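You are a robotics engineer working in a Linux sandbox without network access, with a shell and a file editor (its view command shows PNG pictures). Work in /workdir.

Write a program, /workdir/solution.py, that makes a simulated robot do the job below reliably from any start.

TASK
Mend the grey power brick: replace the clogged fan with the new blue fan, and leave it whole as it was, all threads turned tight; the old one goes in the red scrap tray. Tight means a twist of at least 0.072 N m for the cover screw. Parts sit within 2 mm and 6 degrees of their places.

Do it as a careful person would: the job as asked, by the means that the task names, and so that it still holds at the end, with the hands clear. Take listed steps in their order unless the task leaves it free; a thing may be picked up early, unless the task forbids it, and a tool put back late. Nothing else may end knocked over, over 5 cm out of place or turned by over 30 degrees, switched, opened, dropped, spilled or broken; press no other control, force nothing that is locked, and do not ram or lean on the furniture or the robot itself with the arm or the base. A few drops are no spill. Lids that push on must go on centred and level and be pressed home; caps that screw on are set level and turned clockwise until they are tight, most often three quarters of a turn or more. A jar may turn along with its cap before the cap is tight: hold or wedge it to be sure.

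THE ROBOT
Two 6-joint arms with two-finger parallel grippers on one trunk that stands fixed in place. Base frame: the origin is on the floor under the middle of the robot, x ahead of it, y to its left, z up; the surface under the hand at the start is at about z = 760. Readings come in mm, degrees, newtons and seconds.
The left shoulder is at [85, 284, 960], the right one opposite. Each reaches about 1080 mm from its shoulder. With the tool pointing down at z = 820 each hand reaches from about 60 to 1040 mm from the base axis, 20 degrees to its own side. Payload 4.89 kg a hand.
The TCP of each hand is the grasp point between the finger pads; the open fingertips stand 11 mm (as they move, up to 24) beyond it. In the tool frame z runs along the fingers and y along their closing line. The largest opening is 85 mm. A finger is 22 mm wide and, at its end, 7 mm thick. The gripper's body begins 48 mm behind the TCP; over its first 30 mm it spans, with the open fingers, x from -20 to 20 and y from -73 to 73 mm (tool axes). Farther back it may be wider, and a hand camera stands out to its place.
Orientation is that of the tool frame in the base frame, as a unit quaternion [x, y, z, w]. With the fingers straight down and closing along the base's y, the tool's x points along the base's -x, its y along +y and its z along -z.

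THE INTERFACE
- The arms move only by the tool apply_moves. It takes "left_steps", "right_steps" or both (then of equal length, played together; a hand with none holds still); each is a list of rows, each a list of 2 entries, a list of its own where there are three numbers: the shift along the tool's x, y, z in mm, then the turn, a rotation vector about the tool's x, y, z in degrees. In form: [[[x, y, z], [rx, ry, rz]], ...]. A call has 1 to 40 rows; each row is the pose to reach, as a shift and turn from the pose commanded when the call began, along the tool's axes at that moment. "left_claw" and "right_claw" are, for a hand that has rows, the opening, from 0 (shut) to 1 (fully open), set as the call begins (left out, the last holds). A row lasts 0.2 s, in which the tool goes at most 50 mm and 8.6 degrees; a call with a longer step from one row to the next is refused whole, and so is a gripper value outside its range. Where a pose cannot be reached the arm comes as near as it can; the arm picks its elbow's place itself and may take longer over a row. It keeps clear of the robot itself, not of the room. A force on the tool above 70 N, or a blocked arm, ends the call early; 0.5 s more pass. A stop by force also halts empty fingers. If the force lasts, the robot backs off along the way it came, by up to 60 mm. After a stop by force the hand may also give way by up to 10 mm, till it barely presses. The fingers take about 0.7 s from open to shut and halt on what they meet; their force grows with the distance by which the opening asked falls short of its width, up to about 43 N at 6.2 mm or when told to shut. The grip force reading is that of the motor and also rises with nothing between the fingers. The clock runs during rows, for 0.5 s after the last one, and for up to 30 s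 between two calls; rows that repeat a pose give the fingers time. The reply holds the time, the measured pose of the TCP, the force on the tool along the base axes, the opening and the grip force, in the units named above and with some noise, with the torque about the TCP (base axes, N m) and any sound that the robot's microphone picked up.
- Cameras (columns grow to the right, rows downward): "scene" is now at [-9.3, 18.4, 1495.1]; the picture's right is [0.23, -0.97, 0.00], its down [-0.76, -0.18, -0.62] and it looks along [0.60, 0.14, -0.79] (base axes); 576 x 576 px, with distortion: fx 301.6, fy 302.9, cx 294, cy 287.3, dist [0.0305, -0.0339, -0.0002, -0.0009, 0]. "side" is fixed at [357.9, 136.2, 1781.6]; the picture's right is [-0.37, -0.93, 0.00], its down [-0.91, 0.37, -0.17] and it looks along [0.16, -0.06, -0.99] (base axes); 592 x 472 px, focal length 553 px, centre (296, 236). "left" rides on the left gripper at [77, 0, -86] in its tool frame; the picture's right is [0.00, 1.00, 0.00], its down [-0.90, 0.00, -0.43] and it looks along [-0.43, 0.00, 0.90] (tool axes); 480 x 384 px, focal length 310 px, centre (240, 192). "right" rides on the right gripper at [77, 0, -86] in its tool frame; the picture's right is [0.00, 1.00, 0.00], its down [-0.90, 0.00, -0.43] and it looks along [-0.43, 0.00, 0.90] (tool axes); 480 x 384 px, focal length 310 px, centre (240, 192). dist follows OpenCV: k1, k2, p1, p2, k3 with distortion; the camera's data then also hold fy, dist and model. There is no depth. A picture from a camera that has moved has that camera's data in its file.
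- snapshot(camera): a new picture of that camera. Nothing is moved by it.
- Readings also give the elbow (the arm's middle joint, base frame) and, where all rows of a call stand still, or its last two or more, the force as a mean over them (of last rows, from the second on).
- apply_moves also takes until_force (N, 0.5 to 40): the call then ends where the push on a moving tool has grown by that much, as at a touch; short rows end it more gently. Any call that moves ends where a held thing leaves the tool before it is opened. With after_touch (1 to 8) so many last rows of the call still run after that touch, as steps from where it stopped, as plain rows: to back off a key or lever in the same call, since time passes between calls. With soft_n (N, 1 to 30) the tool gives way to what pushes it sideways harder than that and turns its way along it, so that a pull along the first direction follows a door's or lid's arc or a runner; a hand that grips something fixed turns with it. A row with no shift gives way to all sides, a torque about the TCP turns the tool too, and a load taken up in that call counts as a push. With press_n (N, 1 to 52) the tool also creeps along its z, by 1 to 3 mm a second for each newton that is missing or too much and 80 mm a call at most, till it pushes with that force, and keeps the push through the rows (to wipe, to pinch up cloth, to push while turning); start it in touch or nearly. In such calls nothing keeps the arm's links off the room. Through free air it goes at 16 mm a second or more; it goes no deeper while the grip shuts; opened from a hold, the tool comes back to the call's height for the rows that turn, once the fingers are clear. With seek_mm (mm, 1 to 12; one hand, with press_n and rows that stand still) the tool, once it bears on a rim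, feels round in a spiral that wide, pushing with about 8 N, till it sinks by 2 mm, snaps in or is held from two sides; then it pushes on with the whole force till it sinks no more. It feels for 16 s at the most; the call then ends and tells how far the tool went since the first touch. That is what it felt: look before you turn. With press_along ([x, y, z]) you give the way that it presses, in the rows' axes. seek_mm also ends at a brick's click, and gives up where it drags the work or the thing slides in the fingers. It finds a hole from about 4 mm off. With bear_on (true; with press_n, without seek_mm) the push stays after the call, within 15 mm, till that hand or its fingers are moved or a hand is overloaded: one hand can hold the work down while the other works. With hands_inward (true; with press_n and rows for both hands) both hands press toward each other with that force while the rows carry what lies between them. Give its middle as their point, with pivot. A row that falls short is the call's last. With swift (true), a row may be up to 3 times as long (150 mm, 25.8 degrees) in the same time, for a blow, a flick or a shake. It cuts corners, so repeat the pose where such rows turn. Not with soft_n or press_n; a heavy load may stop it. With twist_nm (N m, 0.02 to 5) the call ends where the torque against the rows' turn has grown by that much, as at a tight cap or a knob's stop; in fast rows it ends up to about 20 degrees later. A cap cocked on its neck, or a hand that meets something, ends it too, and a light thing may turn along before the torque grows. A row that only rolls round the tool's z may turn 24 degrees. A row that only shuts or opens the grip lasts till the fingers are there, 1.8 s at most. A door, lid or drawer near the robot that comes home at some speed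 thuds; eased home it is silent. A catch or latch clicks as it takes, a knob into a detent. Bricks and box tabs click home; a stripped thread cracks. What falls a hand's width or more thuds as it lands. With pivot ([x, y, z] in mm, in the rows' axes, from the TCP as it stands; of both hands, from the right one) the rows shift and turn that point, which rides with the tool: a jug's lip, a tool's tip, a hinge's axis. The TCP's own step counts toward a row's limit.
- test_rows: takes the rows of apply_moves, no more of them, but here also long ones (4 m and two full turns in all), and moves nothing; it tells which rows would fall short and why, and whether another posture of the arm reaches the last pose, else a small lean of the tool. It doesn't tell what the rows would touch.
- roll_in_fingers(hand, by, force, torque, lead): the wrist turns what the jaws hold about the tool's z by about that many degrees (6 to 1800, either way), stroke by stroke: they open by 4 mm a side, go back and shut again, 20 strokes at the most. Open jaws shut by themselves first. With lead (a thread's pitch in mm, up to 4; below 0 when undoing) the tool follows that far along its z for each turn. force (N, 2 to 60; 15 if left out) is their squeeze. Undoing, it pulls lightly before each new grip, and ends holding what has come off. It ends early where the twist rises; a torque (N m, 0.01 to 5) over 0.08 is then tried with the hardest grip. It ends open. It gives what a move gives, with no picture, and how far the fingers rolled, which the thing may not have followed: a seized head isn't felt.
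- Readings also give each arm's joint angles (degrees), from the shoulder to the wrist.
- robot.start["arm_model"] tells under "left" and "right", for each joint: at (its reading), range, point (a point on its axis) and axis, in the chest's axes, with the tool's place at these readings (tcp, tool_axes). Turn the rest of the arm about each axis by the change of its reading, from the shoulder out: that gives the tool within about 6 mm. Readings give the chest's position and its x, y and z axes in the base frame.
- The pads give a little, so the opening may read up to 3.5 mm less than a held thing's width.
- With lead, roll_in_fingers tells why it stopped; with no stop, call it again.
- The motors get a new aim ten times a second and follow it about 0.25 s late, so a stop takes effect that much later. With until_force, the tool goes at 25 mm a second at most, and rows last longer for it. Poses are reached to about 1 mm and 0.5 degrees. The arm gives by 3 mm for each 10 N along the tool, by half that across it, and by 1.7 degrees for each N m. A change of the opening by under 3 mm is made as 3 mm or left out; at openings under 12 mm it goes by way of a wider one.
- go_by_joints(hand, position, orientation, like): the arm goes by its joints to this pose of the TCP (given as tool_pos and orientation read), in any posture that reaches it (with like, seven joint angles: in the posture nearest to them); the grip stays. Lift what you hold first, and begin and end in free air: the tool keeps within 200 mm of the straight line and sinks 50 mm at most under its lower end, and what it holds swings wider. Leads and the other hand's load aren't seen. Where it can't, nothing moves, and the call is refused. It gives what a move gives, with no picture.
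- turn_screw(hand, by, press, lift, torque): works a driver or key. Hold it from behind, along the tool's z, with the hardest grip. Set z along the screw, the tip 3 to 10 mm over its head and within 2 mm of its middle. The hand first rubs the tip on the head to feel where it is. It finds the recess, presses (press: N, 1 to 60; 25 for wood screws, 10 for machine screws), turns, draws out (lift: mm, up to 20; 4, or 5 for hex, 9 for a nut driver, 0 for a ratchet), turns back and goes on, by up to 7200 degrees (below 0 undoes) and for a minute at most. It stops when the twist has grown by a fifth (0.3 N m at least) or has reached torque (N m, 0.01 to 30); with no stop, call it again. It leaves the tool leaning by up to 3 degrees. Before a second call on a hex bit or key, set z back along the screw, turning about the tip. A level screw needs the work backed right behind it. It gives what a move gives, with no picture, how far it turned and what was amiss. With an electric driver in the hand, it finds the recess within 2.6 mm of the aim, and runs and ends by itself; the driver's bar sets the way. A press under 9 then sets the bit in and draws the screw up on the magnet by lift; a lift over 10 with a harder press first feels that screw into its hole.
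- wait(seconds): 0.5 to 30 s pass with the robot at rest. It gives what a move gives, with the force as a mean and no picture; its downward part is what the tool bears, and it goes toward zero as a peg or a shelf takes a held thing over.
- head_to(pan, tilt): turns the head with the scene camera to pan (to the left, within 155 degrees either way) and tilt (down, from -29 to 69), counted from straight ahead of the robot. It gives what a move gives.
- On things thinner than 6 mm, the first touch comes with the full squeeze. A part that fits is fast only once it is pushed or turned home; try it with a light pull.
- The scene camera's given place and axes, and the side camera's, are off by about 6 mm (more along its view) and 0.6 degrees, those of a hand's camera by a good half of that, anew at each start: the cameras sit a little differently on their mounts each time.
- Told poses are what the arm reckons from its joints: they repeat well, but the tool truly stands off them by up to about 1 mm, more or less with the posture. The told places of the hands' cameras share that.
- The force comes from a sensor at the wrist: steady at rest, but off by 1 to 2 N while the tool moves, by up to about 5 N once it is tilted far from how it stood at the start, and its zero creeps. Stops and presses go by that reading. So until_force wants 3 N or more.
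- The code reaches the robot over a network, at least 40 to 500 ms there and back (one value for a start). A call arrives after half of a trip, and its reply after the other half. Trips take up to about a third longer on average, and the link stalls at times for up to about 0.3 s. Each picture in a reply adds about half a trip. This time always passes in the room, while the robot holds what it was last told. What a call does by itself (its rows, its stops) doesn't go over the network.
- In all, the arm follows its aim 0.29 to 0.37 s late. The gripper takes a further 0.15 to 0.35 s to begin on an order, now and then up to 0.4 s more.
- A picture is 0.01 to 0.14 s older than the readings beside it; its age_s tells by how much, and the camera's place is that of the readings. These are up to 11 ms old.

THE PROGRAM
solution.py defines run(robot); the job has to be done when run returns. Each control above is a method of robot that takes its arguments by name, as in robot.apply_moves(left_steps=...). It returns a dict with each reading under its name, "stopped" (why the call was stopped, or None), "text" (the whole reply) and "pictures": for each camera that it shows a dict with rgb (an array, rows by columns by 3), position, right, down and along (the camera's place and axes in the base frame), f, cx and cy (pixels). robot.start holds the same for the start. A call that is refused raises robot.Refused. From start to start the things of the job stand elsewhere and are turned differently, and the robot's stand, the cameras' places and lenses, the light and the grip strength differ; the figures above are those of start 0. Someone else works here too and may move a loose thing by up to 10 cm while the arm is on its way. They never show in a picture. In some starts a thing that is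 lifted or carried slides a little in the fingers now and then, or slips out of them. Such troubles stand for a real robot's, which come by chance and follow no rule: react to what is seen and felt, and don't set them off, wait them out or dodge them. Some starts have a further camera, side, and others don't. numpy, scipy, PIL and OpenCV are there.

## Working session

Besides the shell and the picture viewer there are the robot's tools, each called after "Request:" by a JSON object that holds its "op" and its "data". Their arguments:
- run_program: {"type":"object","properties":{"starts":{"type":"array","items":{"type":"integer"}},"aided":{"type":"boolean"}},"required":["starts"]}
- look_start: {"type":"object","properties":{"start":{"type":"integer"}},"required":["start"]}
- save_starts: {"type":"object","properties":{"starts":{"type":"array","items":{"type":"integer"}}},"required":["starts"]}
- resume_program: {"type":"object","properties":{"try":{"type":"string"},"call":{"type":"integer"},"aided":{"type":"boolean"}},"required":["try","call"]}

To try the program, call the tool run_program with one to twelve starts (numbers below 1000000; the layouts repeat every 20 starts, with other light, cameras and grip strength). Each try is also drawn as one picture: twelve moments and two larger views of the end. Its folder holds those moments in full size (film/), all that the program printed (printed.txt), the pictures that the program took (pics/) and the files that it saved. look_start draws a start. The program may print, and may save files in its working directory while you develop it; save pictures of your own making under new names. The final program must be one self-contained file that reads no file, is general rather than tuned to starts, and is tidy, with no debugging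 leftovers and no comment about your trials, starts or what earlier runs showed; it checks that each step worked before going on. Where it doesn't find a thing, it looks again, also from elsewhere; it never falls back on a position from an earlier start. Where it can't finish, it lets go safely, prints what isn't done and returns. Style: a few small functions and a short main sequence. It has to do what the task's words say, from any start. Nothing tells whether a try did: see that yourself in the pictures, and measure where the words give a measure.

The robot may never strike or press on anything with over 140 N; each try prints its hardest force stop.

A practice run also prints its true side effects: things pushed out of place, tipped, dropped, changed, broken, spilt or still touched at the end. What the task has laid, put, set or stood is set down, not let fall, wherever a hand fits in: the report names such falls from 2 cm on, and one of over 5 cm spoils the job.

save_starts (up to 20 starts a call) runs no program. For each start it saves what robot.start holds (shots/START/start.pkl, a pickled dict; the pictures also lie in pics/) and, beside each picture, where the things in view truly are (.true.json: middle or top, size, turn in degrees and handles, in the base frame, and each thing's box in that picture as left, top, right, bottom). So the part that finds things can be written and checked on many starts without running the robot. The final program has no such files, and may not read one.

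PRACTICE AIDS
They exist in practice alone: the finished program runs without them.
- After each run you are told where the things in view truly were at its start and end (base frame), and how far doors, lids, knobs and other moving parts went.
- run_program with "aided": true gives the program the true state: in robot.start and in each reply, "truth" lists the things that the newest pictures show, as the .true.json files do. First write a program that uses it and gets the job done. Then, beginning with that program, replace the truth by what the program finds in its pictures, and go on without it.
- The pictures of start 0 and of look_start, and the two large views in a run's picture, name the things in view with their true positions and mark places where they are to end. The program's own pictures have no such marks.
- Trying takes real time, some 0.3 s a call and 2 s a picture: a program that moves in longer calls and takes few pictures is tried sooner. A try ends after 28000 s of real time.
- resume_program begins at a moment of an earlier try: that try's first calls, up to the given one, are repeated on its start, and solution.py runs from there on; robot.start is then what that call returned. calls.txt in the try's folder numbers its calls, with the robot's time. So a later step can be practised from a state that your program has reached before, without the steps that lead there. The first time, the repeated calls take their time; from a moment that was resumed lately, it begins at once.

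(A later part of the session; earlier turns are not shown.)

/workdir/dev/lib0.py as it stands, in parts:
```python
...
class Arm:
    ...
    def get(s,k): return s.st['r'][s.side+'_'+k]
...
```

```bash
cd /workdir; cat > dev/tv.py <<'EOF'
import numpy as np, cv2, pickle, json, glob
def project(pic,P):
    d=np.asarray(P,float)-pic['position']
    x,y,z=(d@np.array(pic[k],float) for k in ('right','down','along'))
    z=np.maximum(z,1e-3); x,y=x/z,y/z
    if pic.get('dist') is not None:
        k1,k2,p1,p2,k3=pic['dist']; r=np.minimum(x*x+y*y,2.2); g=1+r*(k1+r*(k2+r*k3))
        x,y=x*g+2*p1*x*y+p2*(r+2*x*x),y*g+p1*(r+2*y*y)+2*p2*x*y
    return np.stack([pic['cx']+pic['f']*x,pic['cy']+pic.get('fy',pic['f'])*y],-1)
def top(pic,x0,x1,y0,y1,z,res):
    X,Y=np.meshgrid(np.arange(x1,x0,-res),np.arange(y1,y0,-res),indexing='ij')
    uv=project(pic,np.stack([X,Y,np.full_like(X,z,dtype=float)],-1)).astype(np.float32)
    return cv2.remap(pic['rgb'],uv[...,0],uv[...,1],cv2.INTER_LINEAR)
def load(s): return pickle.load(open(f'/workdir/shots/{s}/start.pkl','rb'))
def loadpic(f):
    d=json.load(open(f[:-4]+'.json')); d['rgb']=cv2.imread(f)[...,::-1].copy(); d['position']=np.array(d['position']); return d
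if __name__=='__main__':
    ims=[]
    for s in range(20):
        im=top(load(s)['pictures']['scene'],150,1150,-450,800,775,2.6)[...,::-1].copy(); cv2.putText(im,str(s),(3,20),0,0.7,(0,255,255),2); ims.append(im)
    cv2.imwrite('/tmp/a.png',np.vstack([np.hstack(ims[i:i+4]) for i in range(0,20,4)]))
EOF
python3 dev/tv.py; cat runs/020_start0/pics/$(ls runs/020_start0/pics | grep left.json | tail -1)
```

```text
{"position": [706.9, 270.4, 965.0], "right": [0.7202, 0.6938, -0.001], "down": [0.6248, -0.6478, 0.4358], "along": [0.3017, -0.3145, -0.9001], "f": 310.0, "cx": 240.0, "cy": 192.0, "age_s": 0.023}
```

View /tmp/a.png

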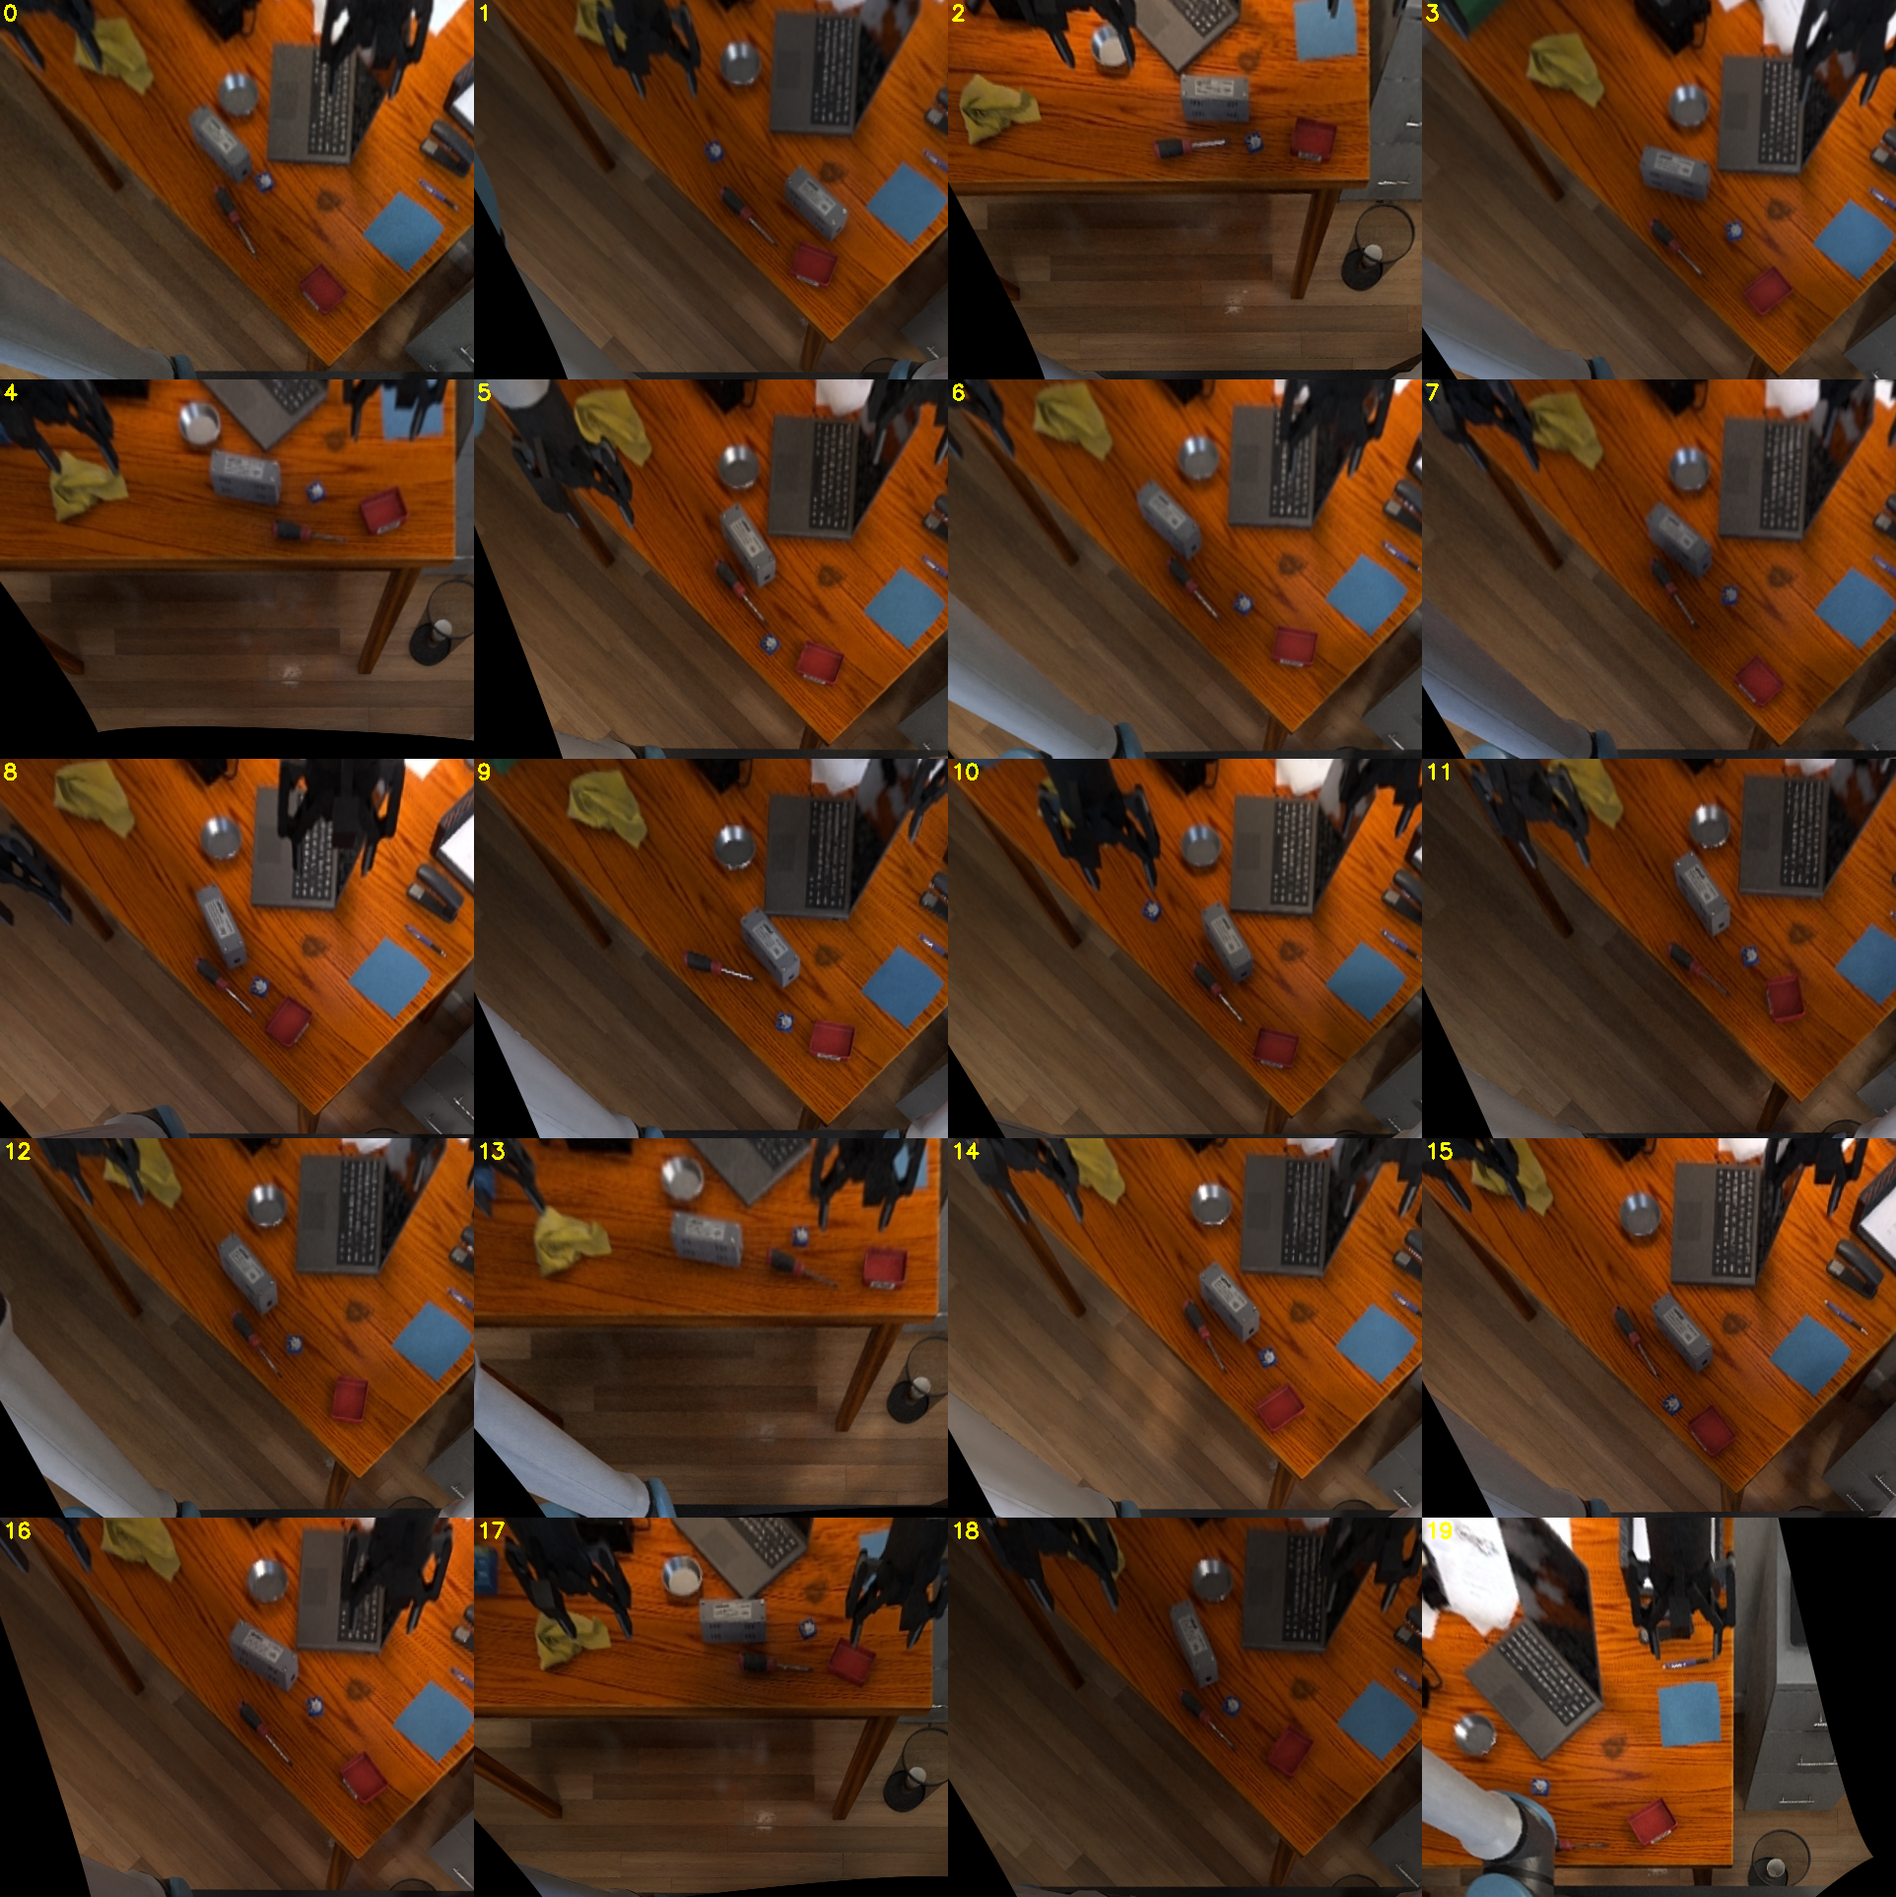

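```bash
cd /workdir; ls runs/016_start0/pics runs/020_start0/pics | grep -E "left.png|:" | tr '\n' ' '; cat > dev/t1.py <<'EOF'
import sys; sys.path.insert(0,'dev')
from tv import *
def view(f,c,yaw,z,hx,hy,res):
    pic=loadpic(f); a=np.radians(yaw); X,Y=np.meshgrid(np.arange(-hx,hx,res),np.arange(hy,-hy,-res))
    P=np.stack([c[0]+X*np.cos(a)-Y*np.sin(a),c[1]+X*np.sin(a)+Y*np.cos(a),X*0+z],-1)
    uv=project(pic,P).astype(np.float32)
    return cv2.remap(pic['rgb'],uv[...,0],uv[...,1],cv2.INTER_CUBIC)[...,::-1].copy()
if __name__=='__main__':
    A=sorted(glob.glob('runs/016_start0/pics/*left.png')); B=sorted(glob.glob('runs/020_start0/pics/*left.png'))
    r1=np.hstack([view(f,(681,106),23,770,30,30,0.15) for f in A[1:5]])
    r2=np.hstack([view(B[2],(760.5,215),-136,787,100,50,0.25),view(B[3],(760.5,215),-136,787,100,50,0.25)])
    r3=np.hstack([view(B[-2],(761,214.5),-136,808,100,50,0.25),view(B[-1],(761,214.5),-136,808,100,50,0.25)])
    r4=np.hstack([view(B[4],(561,-20),-136,781,100,50,0.25),view(B[5],(561,-20),-136,781,100,50,0.25)])
    cv2.imwrite('/tmp/a.png',np.vstack([r1,r2,r3,r4]))
EOF
python3 dev/t1.py
```

```text
runs/016_start0/pics: 263_left.png 265_left.png 267_left.png 269_left.png 271_left.png 274_left.png 276_left.png 278_left.png 280_left.png 282_left.png 284_left.png runs/020_start0/pics: 323_left.png 325_left.png 327_left.png 329_left.png 331_left.png 336_left.png 338_left.png 341_left.png 343_left.png 349_left.png 351_left.png 354_left.png 358_left.png 360_left.png 
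```

View /tmp/a.png

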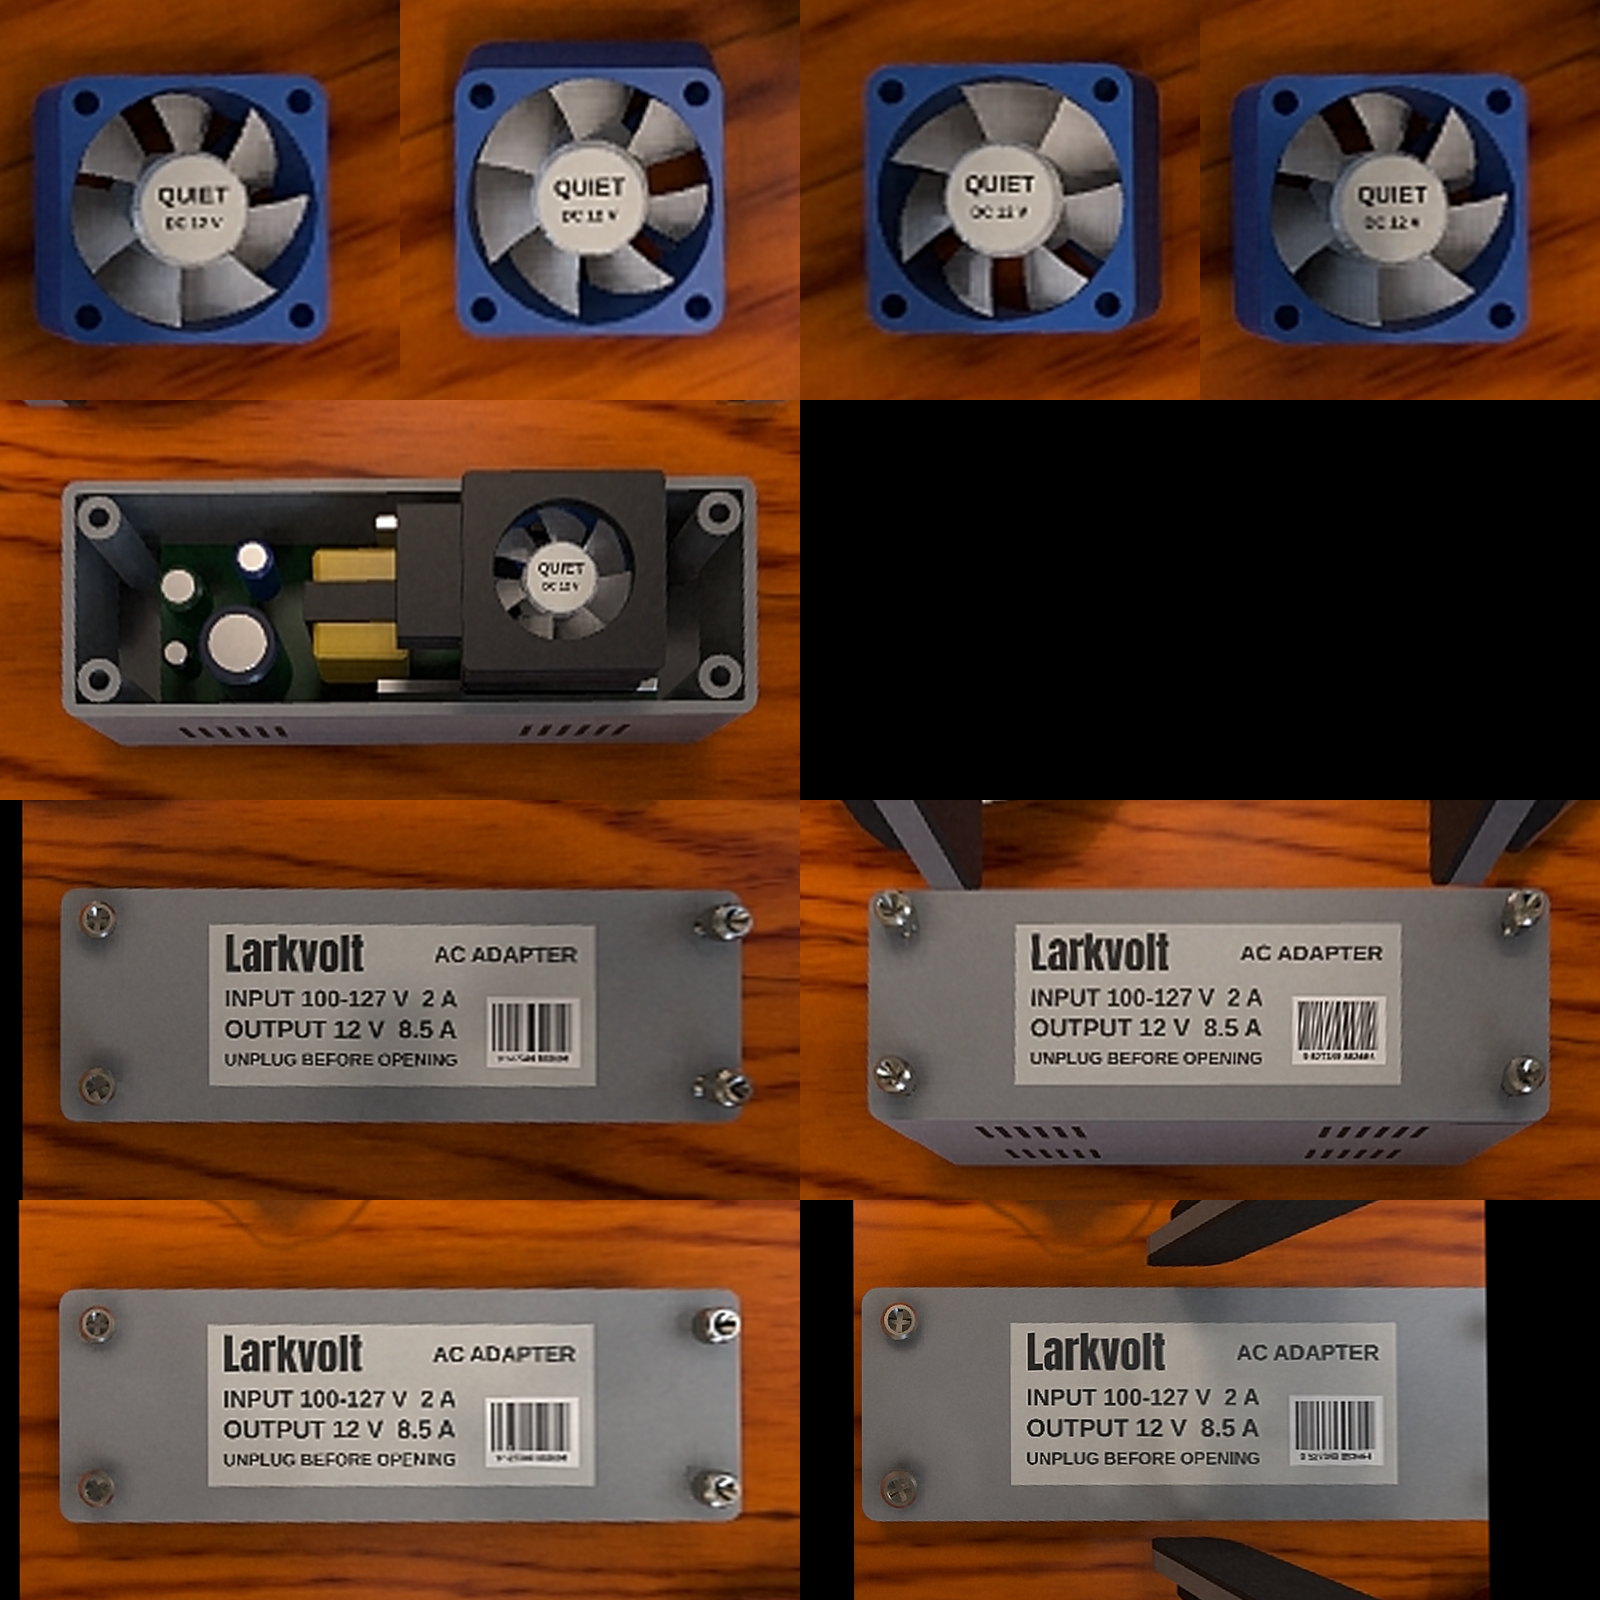

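```bash
mkdir -p /workdir/src; cd /workdir; python3 - <<'EOF'
import pickle,numpy as np
s=pickle.load(open('shots/0/start.pkl','rb'))
print(s.keys()); 
for j in s['arm_model']['left'] if isinstance(s['arm_model']['left'],list) else s['arm_model']['left'].items(): print(j)
print({k:(type(v).__name__) for k,v in s['pictures']['scene'].items()}, s['pictures']['scene']['rgb'].dtype)
for k in range(20):
    s=pickle.load(open(f'shots/{k}/start.pkl','rb')); print(k,s['left_tool_pos'],s['right_tool_pos'],s['left_orientation'],s['head pan, tilt'],s['chest position'],s['pictures']['left']['rgb'].shape,s['pictures']['left']['f'],s['pictures']['scene']['rgb'].shape,round(s['pictures']['scene']['f']))
EOF
```

```text
dict_keys(['stopped', 'text', 'time_s', 'left_tool_pos', 'left_orientation', 'left_contact_force', 'left_torque', 'left_opening', 'left_grasp_force', 'left_joint angles', 'left_elbow', 'right_tool_pos', 'right_orientation', 'right_contact_force', 'right_torque', 'right_opening', 'right_grasp_force', 'right_joint angles', 'right_elbow', 'chest position', 'chest axes', 'head pan, tilt', 'pictures', 'arm_model'])
('at', [-10.29, 2.89, 0.01, 97.0, 99.9, 90.0, -10.3])
('range', [[-170.0, 170.0], [-95.0, 112.0], [0.0, 0.0], [2.0, 164.0], [-66.0, 273.0], [-170.0, 170.0], [-175.0, 175.0]])
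('point', [[60.0, 420.0, 0.0], [84.6, 284.2, 0.0], [84.6, 284.2, 0.0], [82.3, 416.9, 424.5], [462.3, 485.9, 357.1], [485.0, 360.9, 357.1], [583.4, 378.8, 257.1]])
('axis', [[0.0, 0.0, -1.0], [-0.1786, 0.9839, 0.0], [0.0, 0.0, 0.0], [-0.1786, 0.9839, 0.0], [0.1786, -0.9839, 0.0], [0.9839, 0.1786, 0.0002], [-0.0002, 0.0, 1.0]])
('slides', [False, False, False, False, False, False, False])
('tcp', [583.4, 378.8, 115.1])
('tool_axes', [[-1.0, 0.0002, -0.0002], [0.0002, 1.0, 0.0], [0.0002, 0.0, -1.0]])
{'position': 'ndarray', 'right': 'ndarray', 'down': 'ndarray', 'along': 'ndarray', 'f': 'float', 'cx': 'float', 'cy': 'float', 'fy': 'float', 'dist': 'ndarray', 'model': 'str', 'age_s': 'float', 'rgb': 'ndarray'} uint8
0 [583.3, 378.9, 1075.0] [553.5, -88.7, 1062.9] [0.0, 1.0, 0.0, 0.0] [13.5, 51.8] [-0.0, -0.1, 960.2] (384, 480, 3) 310.0 (576, 576, 3) 302
1 [632.8, 202.1, 1005.8] [517.4, -365.5, 1044.9] [-0.001, 1.0, -0.001, 0.001] [-6.9, 43.7] [-0.1, 0.0, 959.9] (384, 480, 3) 310.0 (576, 576, 3) 302
2 [574.8, 223.7, 1082.6] [620.5, -174.1, 1103.9] [0.0, 1.0, 0.0, 0.0] [-7.0, 42.4] [0.1, 0.2, 960.1] (384, 480, 3) 310.0 (576, 576, 3) 303
3 [616.9, 442.3, 1100.5] [537.3, -160.1, 1080.3] [0.0, 1.0, 0.0, 0.0] [6.1, 55.0] [0.0, -0.2, 960.0] (384, 480, 3) 310.0 (576, 576, 3) 313
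4 [554.2, 338.0, 1077.2] [615.6, -140.9, 1069.6] [-0.001, 1.0, 0.0, -0.001] [-2.2, 31.5] [-0.1, 0.0, 959.9] (384, 480, 3) 310.0 (576, 576, 3) 316
5 [509.5, 303.1, 1014.5] [524.8, -196.4, 1094.5] [0.0, 1.0, 0.0, 0.0] [-8.1, 53.0] [-0.1, 0.1, 960.1] (384, 480, 3) 310.0 (576, 576, 3) 311
6 [636.3, 471.9, 1025.5] [550.1, -106.8, 1060.7] [0.0, 1.0, 0.0, 0.0] [9.2, 54.3] [0.0, -0.2, 960.2] (384, 480, 3) 310.0 (576, 576, 3) 300
7 [628.1, 398.6, 1002.2] [529.9, -182.8, 1108.9] [0.0, 1.0, 0.0, 0.0] [1.7, 54.5] [0.1, -0.1, 960.1] (384, 480, 3) 310.0 (576, 576, 3) 300
8 [435.7, 411.2, 1072.9] [473.1, -39.5, 1110.1] [0.0, 1.0, 0.0, 0.0] [7.4, 44.9] [0.1, 0.1, 960.2] (384, 480, 3) 310.0 (576, 576, 3) 301
9 [658.9, 322.4, 1108.0] [640.5, -298.3, 1005.0] [-0.001, 1.0, 0.001, -0.001] [-4.4, 54.9] [-0.1, 0.4, 960.2] (384, 480, 3) 310.0 (576, 576, 3) 300
10 [516.6, 216.7, 1058.1] [645.6, -206.2, 1027.5] [0.0, 1.0, -0.001, 0.0] [3.3, 53.2] [-0.1, -0.1, 959.8] (384, 480, 3) 310.0 (576, 576, 3) 322
11 [595.2, 283.0, 1019.8] [654.2, -296.9, 1090.1] [0.0, 1.0, 0.0, 0.0] [-4.7, 52.8] [0.1, 0.2, 959.9] (384, 480, 3) 310.0 (576, 576, 3) 302
12 [682.3, 350.0, 1013.6] [660.0, -234.0, 1041.5] [0.0, 1.0, 0.0, 0.001] [-1.3, 50.6] [-0.1, -0.1, 960.0] (384, 480, 3) 310.0 (576, 576, 3) 304
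13 [609.5, 460.1, 1047.5] [550.1, -107.7, 1074.8] [0.0, 1.0, 0.0, 0.0] [4.2, 35.0] [-0.0, 0.2, 960.1] (384, 480, 3) 310.0 (576, 576, 3) 305
14 [601.9, 337.2, 1037.5] [598.1, -205.2, 1052.8] [0.0, 1.0, 0.0, 0.0] [0.4, 55.5] [-0.1, -0.0, 959.9] (384, 480, 3) 310.0 (576, 576, 3) 302
15 [630.7, 381.0, 1031.8] [632.0, -143.3, 1024.6] [0.0, 1.0, 0.0, 0.0] [-1.7, 51.8] [-0.1, 0.0, 960.1] (384, 480, 3) 310.0 (576, 576, 3) 313
16 [559.2, 357.2, 1103.0] [545.0, -131.0, 1040.5] [0.0, 1.0, 0.0, 0.0] [-11.8, 52.7] [-0.3, 0.1, 960.1] (384, 480, 3) 310.0 (576, 576, 3) 301
17 [539.8, 299.7, 1067.5] [533.8, -170.6, 1060.6] [0.0, 1.0, 0.0, -0.001] [6.0, 34.2] [0.0, 0.0, 960.0] (384, 480, 3) 310.0 (576, 576, 3) 307
18 [501.8, 250.5, 1110.9] [576.7, -174.2, 1052.1] [-0.001, 1.0, 0.0, 0.001] [-1.5, 47.9] [-0.2, -0.0, 960.2] (384, 480, 3) 310.0 (576, 576, 3) 302
19 [208.2, 916.0, 1022.7] [466.1, 85.2, 1061.4] [0.0, 1.0, 0.0, 0.0] [43.3, 51.3] [-0.0, -0.0, 960.0] (384, 480, 3) 310.0 (576, 576, 3) 302
```

```bash
cd /workdir; cat > src/a_vision.py <<'EOF'
"""Replace the clogged fan of the grey power brick. Lengths are in mm, angles in degrees.

A part's pose is [x, y, z, yaw, pitch, roll] of the middle of its top face.
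"""
from collections import namedtuple

import cv2
import numpy as np
from scipy.optimize import least_squares
from scipy.spatial.transform import Rotation

# ---------------------------------------------------------------- what the parts look like

# A rounded rectangle on a part. Its edge is "flat" (seen from all sides), "rim" or "hole"
# (true only where the wall below it faces away from the camera) or None (too vague to measure).
Patch = namedtuple("Patch", "colour half corner edge at z", defaults=(None, (0, 0), 0))
Model = namedtuple("Model", "name size height period border patches")

WOOD, GREY, PAPER = (140, 60, 8), (112, 114, 116), (178, 175, 162)
DARK, BLACK = (38, 38, 38), (14, 14, 16)
SCREWS = [(76, 20), (76, -20), (-76, -20), (-76, 20)]
FAN_HOLES = [(16, 16), (16, -16), (-16, -16), (-16, 16)]


def disc(colour, radius, edge=None, at=(0, 0), z=0):
    return Patch(colour, (radius, radius), radius, edge, at, z)


def fan_model(name, frame, blades):
    return Model(name, (40, 40), 10, 90, 7, [
        Patch(frame, (20, 20), 3, "rim"), disc(blades, 17.5), disc(PAPER, 7.7, "flat"),
        *[disc(BLACK, 1.9, "flat", at) for at in FAN_HOLES]])


COVER = Model("cover", (170, 58), 21, 180, 9, [
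    Patch(GREY, (85, 29), 4, "rim"), Patch(PAPER, (47.5, 19.7), 0, "flat"),
    Patch((140, 138, 130), (44, 16), 0)])
CASE = Model("case", (170, 58), 27, 360, 9, [
    Patch(GREY, (85, 29), 4, "rim"), Patch((35, 38, 35), (82.5, 26.5), 1.5, "flat"),
    Patch((140, 115, 30), (11, 14), 2, at=(-8, 0)), disc(PAPER, 7, at=(-40, -8)),
    *[disc(GREY, 5, "flat", at) for at in SCREWS],
    *[disc(BLACK, 2.4, "flat", at) for at in SCREWS]])
HOOD = Model("hood", (78, 45), 9, 360, 7, [
    Patch(DARK, (9, 15), 0, "rim", (-30, 0)), Patch(DARK, (22.5, 22.5), 1.5, "rim"),
    disc((100, 42, 8), 15.5, "hole")])
OLD_FAN = fan_model("clogged fan", (45, 42, 38), (62, 52, 42))
NEW_FAN = fan_model("new fan", (28, 55, 118), (105, 105, 110))
TRAY = Model("scrap tray", (110, 85), 22, 180, 10, [Patch((120, 26, 26), (55, 42.5), 6, "rim")])


# ---------------------------------------------------------------- seeing

def wrap(angle, period=360):
    return (angle + period / 2) % period - period / 2


def heading(yaw):
    return np.array([np.cos(np.radians(yaw)), np.sin(np.radians(yaw)), 0.0])


def attitude(pose):
    return Rotation.from_euler("ZYX", pose[3:], degrees=True)


def place(pose, points):
    """Base-frame places of points given in a part's own frame."""
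    return pose[:3] + np.asarray(points, float) @ attitude(pose).as_matrix().T


def project(picture, points):
    offset = points - picture["position"]
    depth = np.maximum(offset @ picture["along"], 1.0)
    x, y = offset @ picture["right"] / depth, offset @ picture["down"] / depth
    if "dist" in picture:
        k1, k2, p1, p2, k3 = picture["dist"]
        r2 = np.minimum(x * x + y * y, 2.2)
        gain = 1 + r2 * (k1 + r2 * (k2 + r2 * k3))
        x, y = (x * gain + 2 * p1 * x * y + p2 * (r2 + 2 * x * x),
                y * gain + p1 * (r2 + 2 * y * y) + 2 * p2 * x * y)
    return np.stack([picture["cx"] + picture["f"] * x,
                     picture["cy"] + picture.get("fy", picture["f"]) * y], -1)


def remount(picture, mount):
    """The picture with its camera shifted and turned by mount, along the camera's own axes."""
    axes = np.column_stack([picture["right"], picture["down"], picture["along"]])
    right, down, along = (axes @ Rotation.from_rotvec(mount[3:], degrees=True).as_matrix()).T
    return dict(picture, position=picture["position"] + axes @ mount[:3],
                right=right, down=down, along=along)


def colours(picture, points):
    """The colours seen at these points; mid grey outside the picture."""
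    pixels = project(picture, points).astype(np.float32)
    return cv2.remap(np.float32(picture["rgb"]), pixels[..., 0], pixels[..., 1], cv2.INTER_CUBIC,
                     borderValue=(70, 60, 50)).clip(0, 255)


def grid(half_x, half_y, step):
    nx, ny = round(half_x / step), round(half_y / step)
    x, y = np.meshgrid(np.arange(-nx, nx + 1) * step, np.arange(-ny, ny + 1) * step)
    return np.stack([x, y, np.zeros(x.shape)], -1)


def features(rgb):
    """Two tints and a brightness that depend little on the light."""
    red, green, blue = np.moveaxis(np.asarray(rgb, np.float32), -1, 0)
    total = red + green + blue + 20
    return np.stack([(red - blue) / total, 1.6 * (green - blue) / total - 0.4 * (red - blue) / total,
                     0.45 * np.log(total)], -1)


def inside(patch, points):
    """How deep the points lie inside the patch."""
    q = np.abs(points[..., :2] - patch.at) - patch.half + patch.corner
    return patch.corner - np.linalg.norm(np.maximum(q, 0), axis=-1) - np.minimum(q.max(-1), 0)


def paint(model, points, blur):
    rgb = np.zeros(points.shape) + WOOD
    for patch in model.patches:
        rgb += (patch.colour - rgb) * np.clip(0.5 + inside(patch, points) / blur, 0, 1)[..., None]
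    return rgb


def match(picture, model, around, radius, step, swing=180):
    """The best likeness of the model within radius and swing of a pose: (score, pose)."""
    half = np.array(model.size) / 2 + model.border
    pattern = features(paint(model, grid(*half, step), 2 * step))
    pattern -= pattern.mean((0, 1))
    reach = radius + np.hypot(*half)
    view = features(colours(picture, around[:3] + grid(reach, reach, step)))
    size = 2 * np.round((half + radius) / step).astype(int) + 1
    rows, columns = pattern.shape[:2]
    swing, turn = min(swing, model.period / 2), min(np.degrees(1.6 * step / half.max()), 11)
    best = (-1.0, around)
    for yaw in around[3] + np.linspace(-swing, swing, 2 * int(np.ceil(swing / turn)) + 1):
        axes = np.column_stack([heading(yaw), heading(yaw + 90)])[:2]
        warp = np.column_stack([axes, len(view) // 2 - axes @ (size // 2)])
        turned = cv2.warpAffine(view, warp, tuple(size), flags=cv2.INTER_LINEAR | cv2.WARP_INVERSE_MAP,
                                borderMode=cv2.BORDER_REPLICATE)
        shared = cv2.matchTemplate(turned, pattern, cv2.TM_CCORR) / (rows * columns)
        spread = (cv2.blur(turned ** 2, (columns, rows)) - cv2.blur(turned, (columns, rows)) ** 2).sum(-1)
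        spread = spread[rows // 2:-(rows // 2), columns // 2:-(columns // 2)]
        score = 2 * shared / (spread + (pattern ** 2).sum(-1).mean())
        _, top, _, where = cv2.minMaxLoc(score)
        if top > best[0]:
            shift = axes @ (np.array(where) - np.array(score.shape[::-1]) // 2) * step
            best = (top, np.array([*(around[:2] + shift), around[2], yaw, 0, 0]))
    return best


def outline(model):
    """Points along the model's edges, with normals, colour steps and the side their wall faces."""
    points, normals, walls = [], [], []
    for patch in model.patches:
        if patch.edge is None:
            continue
        straight = np.array(patch.half) - patch.corner
        arc = int(np.ceil(patch.corner * 1.5)) if patch.corner == min(patch.half) else 0
        for side in range(4):
            out, along = heading(90 * side), heading(90 * side + 90)
            middle, length = np.array([*patch.at, patch.z]), straight[(side + 1) % 2]
            spots = [(out * patch.half[side % 2] + along * t, out)
                     for t in np.arange(1 - length, length, 2.0)]
            spots += [(heading(a) * patch.corner, heading(a))
                      for a in 90 * (side + np.arange(arc) / max(arc, 1))]
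            points += [middle + spot for spot, _ in spots]
            normals += [normal for _, normal in spots]
            walls += [{"flat": 0, "rim": 1, "hole": -1}[patch.edge]] * len(spots)
    points, normals, walls = np.array(points), np.array(normals), np.array(walls)
    steps = paint(model, points + 0.7 * normals, 0.1) - paint(model, points - 0.7 * normals, 0.1)
    contrast = np.linalg.norm(steps, axis=1)
    keep = contrast > 25
    return points[keep], normals[keep], steps[keep] / contrast[keep, None], walls[keep]


def trace(picture, model, pose, span):
    """Find the model's edges within span of where the pose puts them.

    Gives the model's points, their pixels, the directions across the edges there (toward the
    brighter side) and the number of points that were looked for.
    """
    points, normals, steps, walls = outline(model)
    spots, across = place(pose, points), attitude(pose).apply(normals)
    rays = spots - picture["position"]
    away = (across * rays).sum(1) / np.linalg.norm(rays, axis=1)
    pixels = project(picture, spots)
    keep = (walls * away >= -0.01) & (pixels > 3).all(1)
    keep &= (pixels < np.array(picture["rgb"].shape[1::-1]) - 4).all(1)
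    if keep.sum() < 12:
        return points[:0], pixels[:0], pixels[:0], len(points)
    points, spots, across, steps, pixels = (a[keep] for a in (points, spots, across, steps, pixels))
    pace = np.median(np.linalg.norm(rays, axis=1)) / picture["f"] / 2
    offsets = np.arange(-np.ceil(span / pace) - 2, np.ceil(span / pace) + 3) * pace
    profile = (colours(picture, spots[:, None] + offsets[:, None] * across[:, None]) * steps[:, None]).sum(-1)
    slope = cv2.GaussianBlur(np.gradient(profile, axis=1), (0, 0), 1.2, sigmaY=0.01)
    peak = (slope * (1 - 0.4 * (offsets / offsets[-1]) ** 2))[:, 1:-1].argmax(1) + 1
    before, top, after = (slope[np.arange(len(slope)), peak + i] for i in (-1, 0, 1))
    shift = offsets[peak] + pace * np.clip(0.5 * (after - before) / (2 * top - before - after + 1e-6), -1, 1)
    tangent = project(picture, spots + np.cross([0, 0, 0.1], across)) - pixels
    facing = tangent[:, ::-1] * [1, -1] / np.linalg.norm(tangent, axis=1)[:, None]
    facing *= np.where(steps.sum(1) > 0, 1, -1)[:, None]
    found = (top > 1.5) & (top >= np.maximum(before, after))
    return points[found], project(picture, spots + shift[:, None] * across)[found], facing[found], keep.sum()


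def misfit(picture, edges, pose, bleed):
    """Pixels between traced and modelled edges; bright areas may bleed over dark ones."""
    points, pixels, facing, _ = edges
    return ((project(picture, place(pose, points)) - pixels) * facing).sum(1) - bleed


def refine(picture, model, pose, lift=0.0, tilt=0.0):
    """Fit the pose to the edges; its height may give by about lift, its level by about tilt.

    Gives the share of the edges that agree, and the pose.
    """
    give = np.array([30, 30, lift + 1e-3, 30, tilt + 1e-3, tilt + 1e-3, 0.3])
    change = np.zeros(7)
    for span in (3.5, 1.8, 0.9):
        edges = trace(picture, model, pose + (change * give)[:6], span)
        if len(edges[0]) < 12:
            return 0.0, pose

        def errors(c):
            return np.append(misfit(picture, edges, pose + (c * give)[:6], c[6] * give[6]), 0.5 * c)
        change = least_squares(errors, change, loss="cauchy", f_scale=0.5 * span, x_scale="jac").x
    return (np.abs(errors(change)[:-7]) < 0.7).sum() / edges[3], pose + (change * give)[:6]


def calibrate(pictures, model, pose):
    """The mount that makes one hand's pictures of a part agree, the part's pose and the agreement."""
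    traced = []
    for picture in pictures:
        own = refine(picture, model, match(picture, model, pose, 12, 1.5, 4)[1], lift=5, tilt=0.5)[1]
        traced.append(trace(picture, model, own, 0.9))

    def errors(c):
        moved = pose + [c[6], c[7], 0, c[8], 0, 0]
        return np.concatenate([misfit(remount(picture, c[:6]), edges, moved, c[9])
                               for picture, edges in zip(pictures, traced)] + [c[:3] / 10, c[3:6]])
    change = np.zeros(10)
    for scale in (5, 0.4):
        change = least_squares(errors, change, loss="cauchy", f_scale=scale).x
    agreement = (np.abs(errors(change)[:-6]) < 0.7).sum() / sum(edges[3] for edges in traced)
    return change[:6], pose + [change[6], change[7], 0, change[8], 0, 0], agreement
EOF
cat > dev/t2.py <<'EOF'
import sys,time; sys.path.insert(0,'dev'); sys.path.insert(0,'src')
from a_vision import *
import json,glob,pickle
np.set_printoptions(precision=2,suppress=True,linewidth=160)
def loadpic(f):
    d=json.load(open(f[:-4]+'.json')); d={k:(np.array(v,float) if isinstance(v,list) else v) for k,v in d.items()}; d['rgb']=cv2.imread(f)[...,::-1].copy(); return d
def P(run,n,cam='left'): return loadpic(glob.glob(f'runs/{run:03d}_*/pics/{n:03d}_{cam}.png')[0])
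def draw(pic,model,pose,sc=3):
    im=cv2.resize(pic['rgb'][...,::-1],None,fx=sc,fy=sc,interpolation=cv2.INTER_CUBIC)
    for u in project(pic,place(pose,outline(model)[0])): cv2.circle(im,tuple(np.int32((u+.5)*sc)),1,(0,255,0),-1)
    for u in trace(pic,model,pose,0.9)[1]: cv2.circle(im,tuple(np.int32((u+.5)*sc)),1,(255,0,255),-1)
    return im
if __name__=='__main__':
    pics=[P(16,n) for n in (263,265,267,269,271,274)]
    t=time.time(); m,pose,ag=calibrate(pics,NEW_FAN,np.array([681,106,770,23,0,0.])); print(m,pose,ag,time.time()-t)
    for p in pics: print(*refine(remount(p,m),NEW_FAN,pose,lift=5))
    print('cover')
    for n,c,z in ((358,(761,214),808),(360,(761,214),808),(329,(561,-20),781),(331,(561,-20),781),(336,(561,-20),781)):
        p=remount(P(20,n),m); s,q=match(p,COVER,np.array([*c,z,-130,0,0.]),30,2); print(n,s,q,*refine(p,COVER,q),*refine(p,COVER,q,lift=5))
    print('case')
    for r,n in ((20,325),(20,327),(15,229),(15,251),(15,253),(15,255)):
        p=remount(P(r,n),m); s,q=match(p,CASE,np.array([761,214,787,-130,0,0.]),30,2); print(n,s,q,*refine(p,CASE,q),*refine(p,CASE,q,lift=5))
    print('hood')
    for r,n in ((15,227),(15,246),(17,292),(17,297),(17,299)):
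        p=remount(P(r,n),m); s,q=match(p,HOOD,np.array([853,334,769,-130,0,0.]),30,1.5); print(n,s,q,*refine(p,HOOD,q),*refine(p,HOOD,q,lift=5))
    np.save('/tmp/m0.npy',m)
EOF
python3 dev/t2.py
```

```text
[-0.38 -0.16  1.6  -0.2   0.44 -0.05] [680.53 105.3  770.    23.62   0.     0.  ] 0.8537414965986394 0.2985548973083496
0.7891156462585034 [680.45 105.29 770.2   23.67   0.    -0.  ]
0.8027210884353742 [680.64 105.29 769.9   23.61   0.     0.  ]
0.8163265306122449 [680.44 105.44 770.34  23.65  -0.     0.  ]
0.8231292517006803 [680.93 105.47 770.27  23.66  -0.    -0.  ]
0.8503401360544217 [680.4  105.25 770.2   23.58   0.     0.  ]
0.8843537414965986 [680.71 105.38 769.71  23.59   0.    -0.  ]
cover
358 0.9121373891830444 [ 759.57  212.6   808.   -135.74    0.      0.  ] 0.8294797687861272 [ 759.96  213.94  808.   -135.88   -0.     -0.  ] 0.8554913294797688 [ 759.85  213.8   805.96 -135.87   -0.     -0.  ]
360 0.7234251499176025 [ 758.21  216.86  808.   -135.74    0.      0.  ] 0.7735849056603774 [ 759.76  214.2   808.   -135.83   -0.     -0.  ] 0.8188679245283019 [ 760.38  213.94  806.8  -135.85   -0.     -0.  ]
329 0.8930857181549072 [ 559.6   -18.57  781.   -135.74    0.      0.  ] 0.7773584905660378 [ 560.47  -19.89  781.   -135.63   -0.     -0.  ] 0.8264150943396227 [ 560.62  -20.31  779.99 -135.64   -0.     -0.  ]
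331 0.9256155490875244 [ 559.57  -21.4   781.   -135.74    0.      0.  ] 0.8410404624277457 [ 560.26  -20.45  781.   -135.68    0.      0.  ] 0.884393063583815 [ 560.13  -20.58  779.31 -135.68   -0.     -0.  ]
336 0.7208170294761658 [ 559.57  -21.4   781.   -135.74    0.      0.  ] 0.6026058631921825 [ 559.95  -20.66  781.   -135.7    -0.      0.  ] 0.8025889967637541 [ 559.77  -20.81  779.17 -135.7     0.      0.  ]
case
325 0.7220581769943237 [ 759.57  212.61  787.   -135.81    0.      0.  ] 0.685064935064935 [ 759.97  214.11  787.   -135.55    0.     -0.  ] 0.8376623376623377 [ 759.94  214.08  788.74 -135.56   -0.     -0.  ]
327 0.6625587344169617 [ 761.    214.    787.   -135.81    0.      0.  ] 0.6186915887850467 [ 761.64  213.9   787.   -135.53    0.      0.  ] 0.8093457943925234 [ 760.33  213.89  788.99 -135.5    -0.     -0.  ]
229 0.5595823526382446 [ 761.04  216.83  787.   -135.81    0.      0.  ] 0.6685393258426966 [ 760.46  214.76  787.   -135.54    0.     -0.  ] 0.881578947368421 [ 760.29  214.57  788.64 -135.54   -0.      0.  ]
251 0.6143919229507446 [ 759.61  215.43  787.   -135.81    0.      0.  ] 0.566350710900474 [ 758.41  213.19  787.   -135.59   -0.     -0.  ] 0.8373205741626795 [ 759.54  214.28  788.63 -135.59   -0.     -0.  ]
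253 0.5288830399513245 [ 762.43  215.39  787.   -135.81    0.      0.  ] 0.6796714579055442 [ 761.34  213.46  787.   -135.56    0.      0.  ] 0.8290598290598291 [ 760.99  214.92  789.15 -135.59    0.     -0.  ]
255 0.722181499004364 [ 761.04  216.83  787.   -135.81    0.      0.  ] 0.5042301184433164 [ 761.39  216.05  787.   -135.55   -0.     -0.  ] 0.8612521150592216 [ 761.09  215.72  788.9  -135.56    0.     -0.  ]
hood
227 0.8729233145713806 [ 853.   334.   769.  -135.9    0.     0. ] 0.6311475409836066 [ 853.48  333.52  769.   -135.71   -0.      0.  ] 0.6721311475409836 [ 854.39  334.31  771.73 -135.69   -0.      0.  ]
246 0.7677388191223145 [ 853.03  336.12  769.   -135.9     0.      0.  ] 0.7340425531914894 [ 853.42  334.45  769.   -135.9    -0.      0.  ] 0.7419354838709677 [ 853.45  335.59  770.63 -135.75   -0.     -0.  ]
292 0.857574999332428 [ 853.   334.   769.  -135.9    0.     0. ] 0.7540983606557377 [ 853.28  333.23  769.   -135.72   -0.     -0.  ] 0.7213114754098361 [ 853.67  333.55  770.08 -135.79   -0.     -0.  ]
297 0.7510136961936951 [ 853.   334.   769.  -135.9    0.     0. ] 0.48360655737704916 [ 853.68  333.67  769.   -135.8    -0.     -0.  ] 0.5901639344262295 [ 854.05  333.95  770.35 -135.87   -0.     -0.  ]
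299 0.6919951438903809 [ 854.04  332.92  769.   -135.9     0.      0.  ] 0.4344262295081967 [ 853.54  333.15  769.   -135.89   -0.     -0.  ] 0.4426229508196721 [ 854.11  333.57  770.56 -135.78   -0.     -0.  ]
```

```bash
cd /workdir; cat > dev/t3.py <<'EOF'
import sys; sys.path.insert(0,'dev')
from t2 import *
groups=[(NEW_FAN,[(16,n) for n in (263,265,267,269,271,274)],[680.5,105.3,770,23.3]),
 (COVER,[(20,358),(20,360)],[760,214,808,-135.8]),(COVER,[(20,329),(20,331),(20,336)],[560.3,-20.4,781,-135.7]),
 (CASE,[(20,325),(20,327)],[760,214,788.5,-135.5]),(CASE,[(15,251),(15,253),(15,255),(15,258)],[760.5,215,788.5,-135.5]),
 (HOOD,[(15,227),(15,246),(17,292),(17,297)],[853.5,333.6,769.5,-135.8]),(OLD_FAN,[(15,246),(17,292),(17,301)],[793,374,770,-136])]
m=np.load('/tmp/m0.npy'); data=[]; names={}
def idx(k): return names.setdefault(k,len(names))
for g,(M,ps,q) in enumerate(groups):
    q=np.array([*q,0,0.])
    for r,n in ps:
        raw=P(r,n); p=remount(raw,m); s,own=refine(p,M,q,lift=3); e=trace(p,M,own,1.2); pts=e[0]
        k=np.argmin([np.abs(inside(pa,pts)) if pa.edge else pts[:,0]*0+99 for pa in M.patches],0)
        J=[]
        for pt,i in zip(pts,k):
            pa=M.patches[i]; d=pt[:2]-pa.at; nm=M.name[-3:] ; row={}
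            if pa.corner==min(pa.half):
                key=f'{nm} disc{pa.corner}'; row[idx(key+' r')]=[*(d/np.linalg.norm(d)),0]
                if pa.at[0]: row[idx(f'{nm} atx')]=[np.sign(pa.at[0]),0,0]; row[idx(f'{nm} aty')]=[0,np.sign(pa.at[1]),0]
            else:
                key=f'{nm} rect{pa.half}'; a=0 if abs(abs(d[0])-pa.half[0])<1e-6 else 1
                row[idx(key+'xy'[a])]=np.eye(3)[a]*np.sign(d[a])
            if not(nm=='fan' and pa.corner==3): row[idx(key+' z')]=[0,0,1]
            J.append(row)
        data.append((g,raw,e,J,q))
N=len(names); G=len(groups)
data=[(g,raw,e,np.array([[row.get(i,[0,0,0]) for i in range(N)] for row in J],float),q) for g,raw,e,J,q in data]
def err(c):
    out=[]
    for g,raw,e,J,q in data:
        d=c[6+N+3*g:9+N+3*g]; pts=e[0]+np.einsum('pnk,n->pk',J,c[6:6+N])
        out.append(misfit(remount(raw,c[:6]),(pts,*e[1:]),q+[d[0],d[1],0,d[2],0,0],0))
    return np.concatenate(out+[c[6:6+N]*0.05])
c=np.zeros(6+N+3*G); c[:6]=m
for s in (2,0.3): c=least_squares(err,c,loss='cauchy',f_scale=s).x
print('mount',c[:6],'rms',np.median(np.abs(err(c)))*1.48)
for k in sorted(names): print(k,round(c[6+names[k]],2))
for g,(M,ps,q) in enumerate(groups): print(M.name,np.array(q)[[0,1,3]]+c[6+N+3*g:9+N+3*g])
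np.save('/tmp/m1.npy',c[:6])
EOF
python3 dev/t3.py
```

```text
mount [ 0.4  -0.49  1.13 -0.32  0.19  0.42] rms 0.19621930335683327
ase atx 0.01
ase aty -0.03
ase disc2.4 r 0.12
ase disc2.4 z 1.54
ase disc5 r 0.31
ase disc5 z 1.48
ase rect(82.5, 26.5) z 1.47
ase rect(82.5, 26.5)x -0.53
ase rect(82.5, 26.5)y -0.58
ase rect(85, 29) z 1.43
ase rect(85, 29)x 0.16
ase rect(85, 29)y 0.13
fan atx -0.01
fan aty -0.01
fan disc1.9 r -0.04
fan disc1.9 z 0.02
fan disc7.7 r 0.16
fan disc7.7 z 0.11
fan rect(20, 20)x 0.03
fan rect(20, 20)y 0.03
ood disc15.5 r 0.31
ood disc15.5 z -1.08
ood rect(22.5, 22.5) z -0.71
ood rect(22.5, 22.5)x 0.46
ood rect(22.5, 22.5)y 0.11
ood rect(9, 15) z -0.63
ood rect(9, 15)y -0.11
ver rect(47.5, 19.7) z -0.09
ver rect(47.5, 19.7)x 0.43
ver rect(47.5, 19.7)y 0.34
ver rect(85, 29) z -0.31
ver rect(85, 29)x -0.04
ver rect(85, 29)y 0.02
new fan [680.5  105.29  23.07]
cover [ 760.14  214.15 -136.41]
cover [ 560.36  -20.32 -136.22]
case [ 760.1   214.25 -136.08]
case [ 760.84  215.02 -136.12]
hood [ 853.35  333.35 -136.27]
clogged fan [ 792.55  373.69 -136.21]
```

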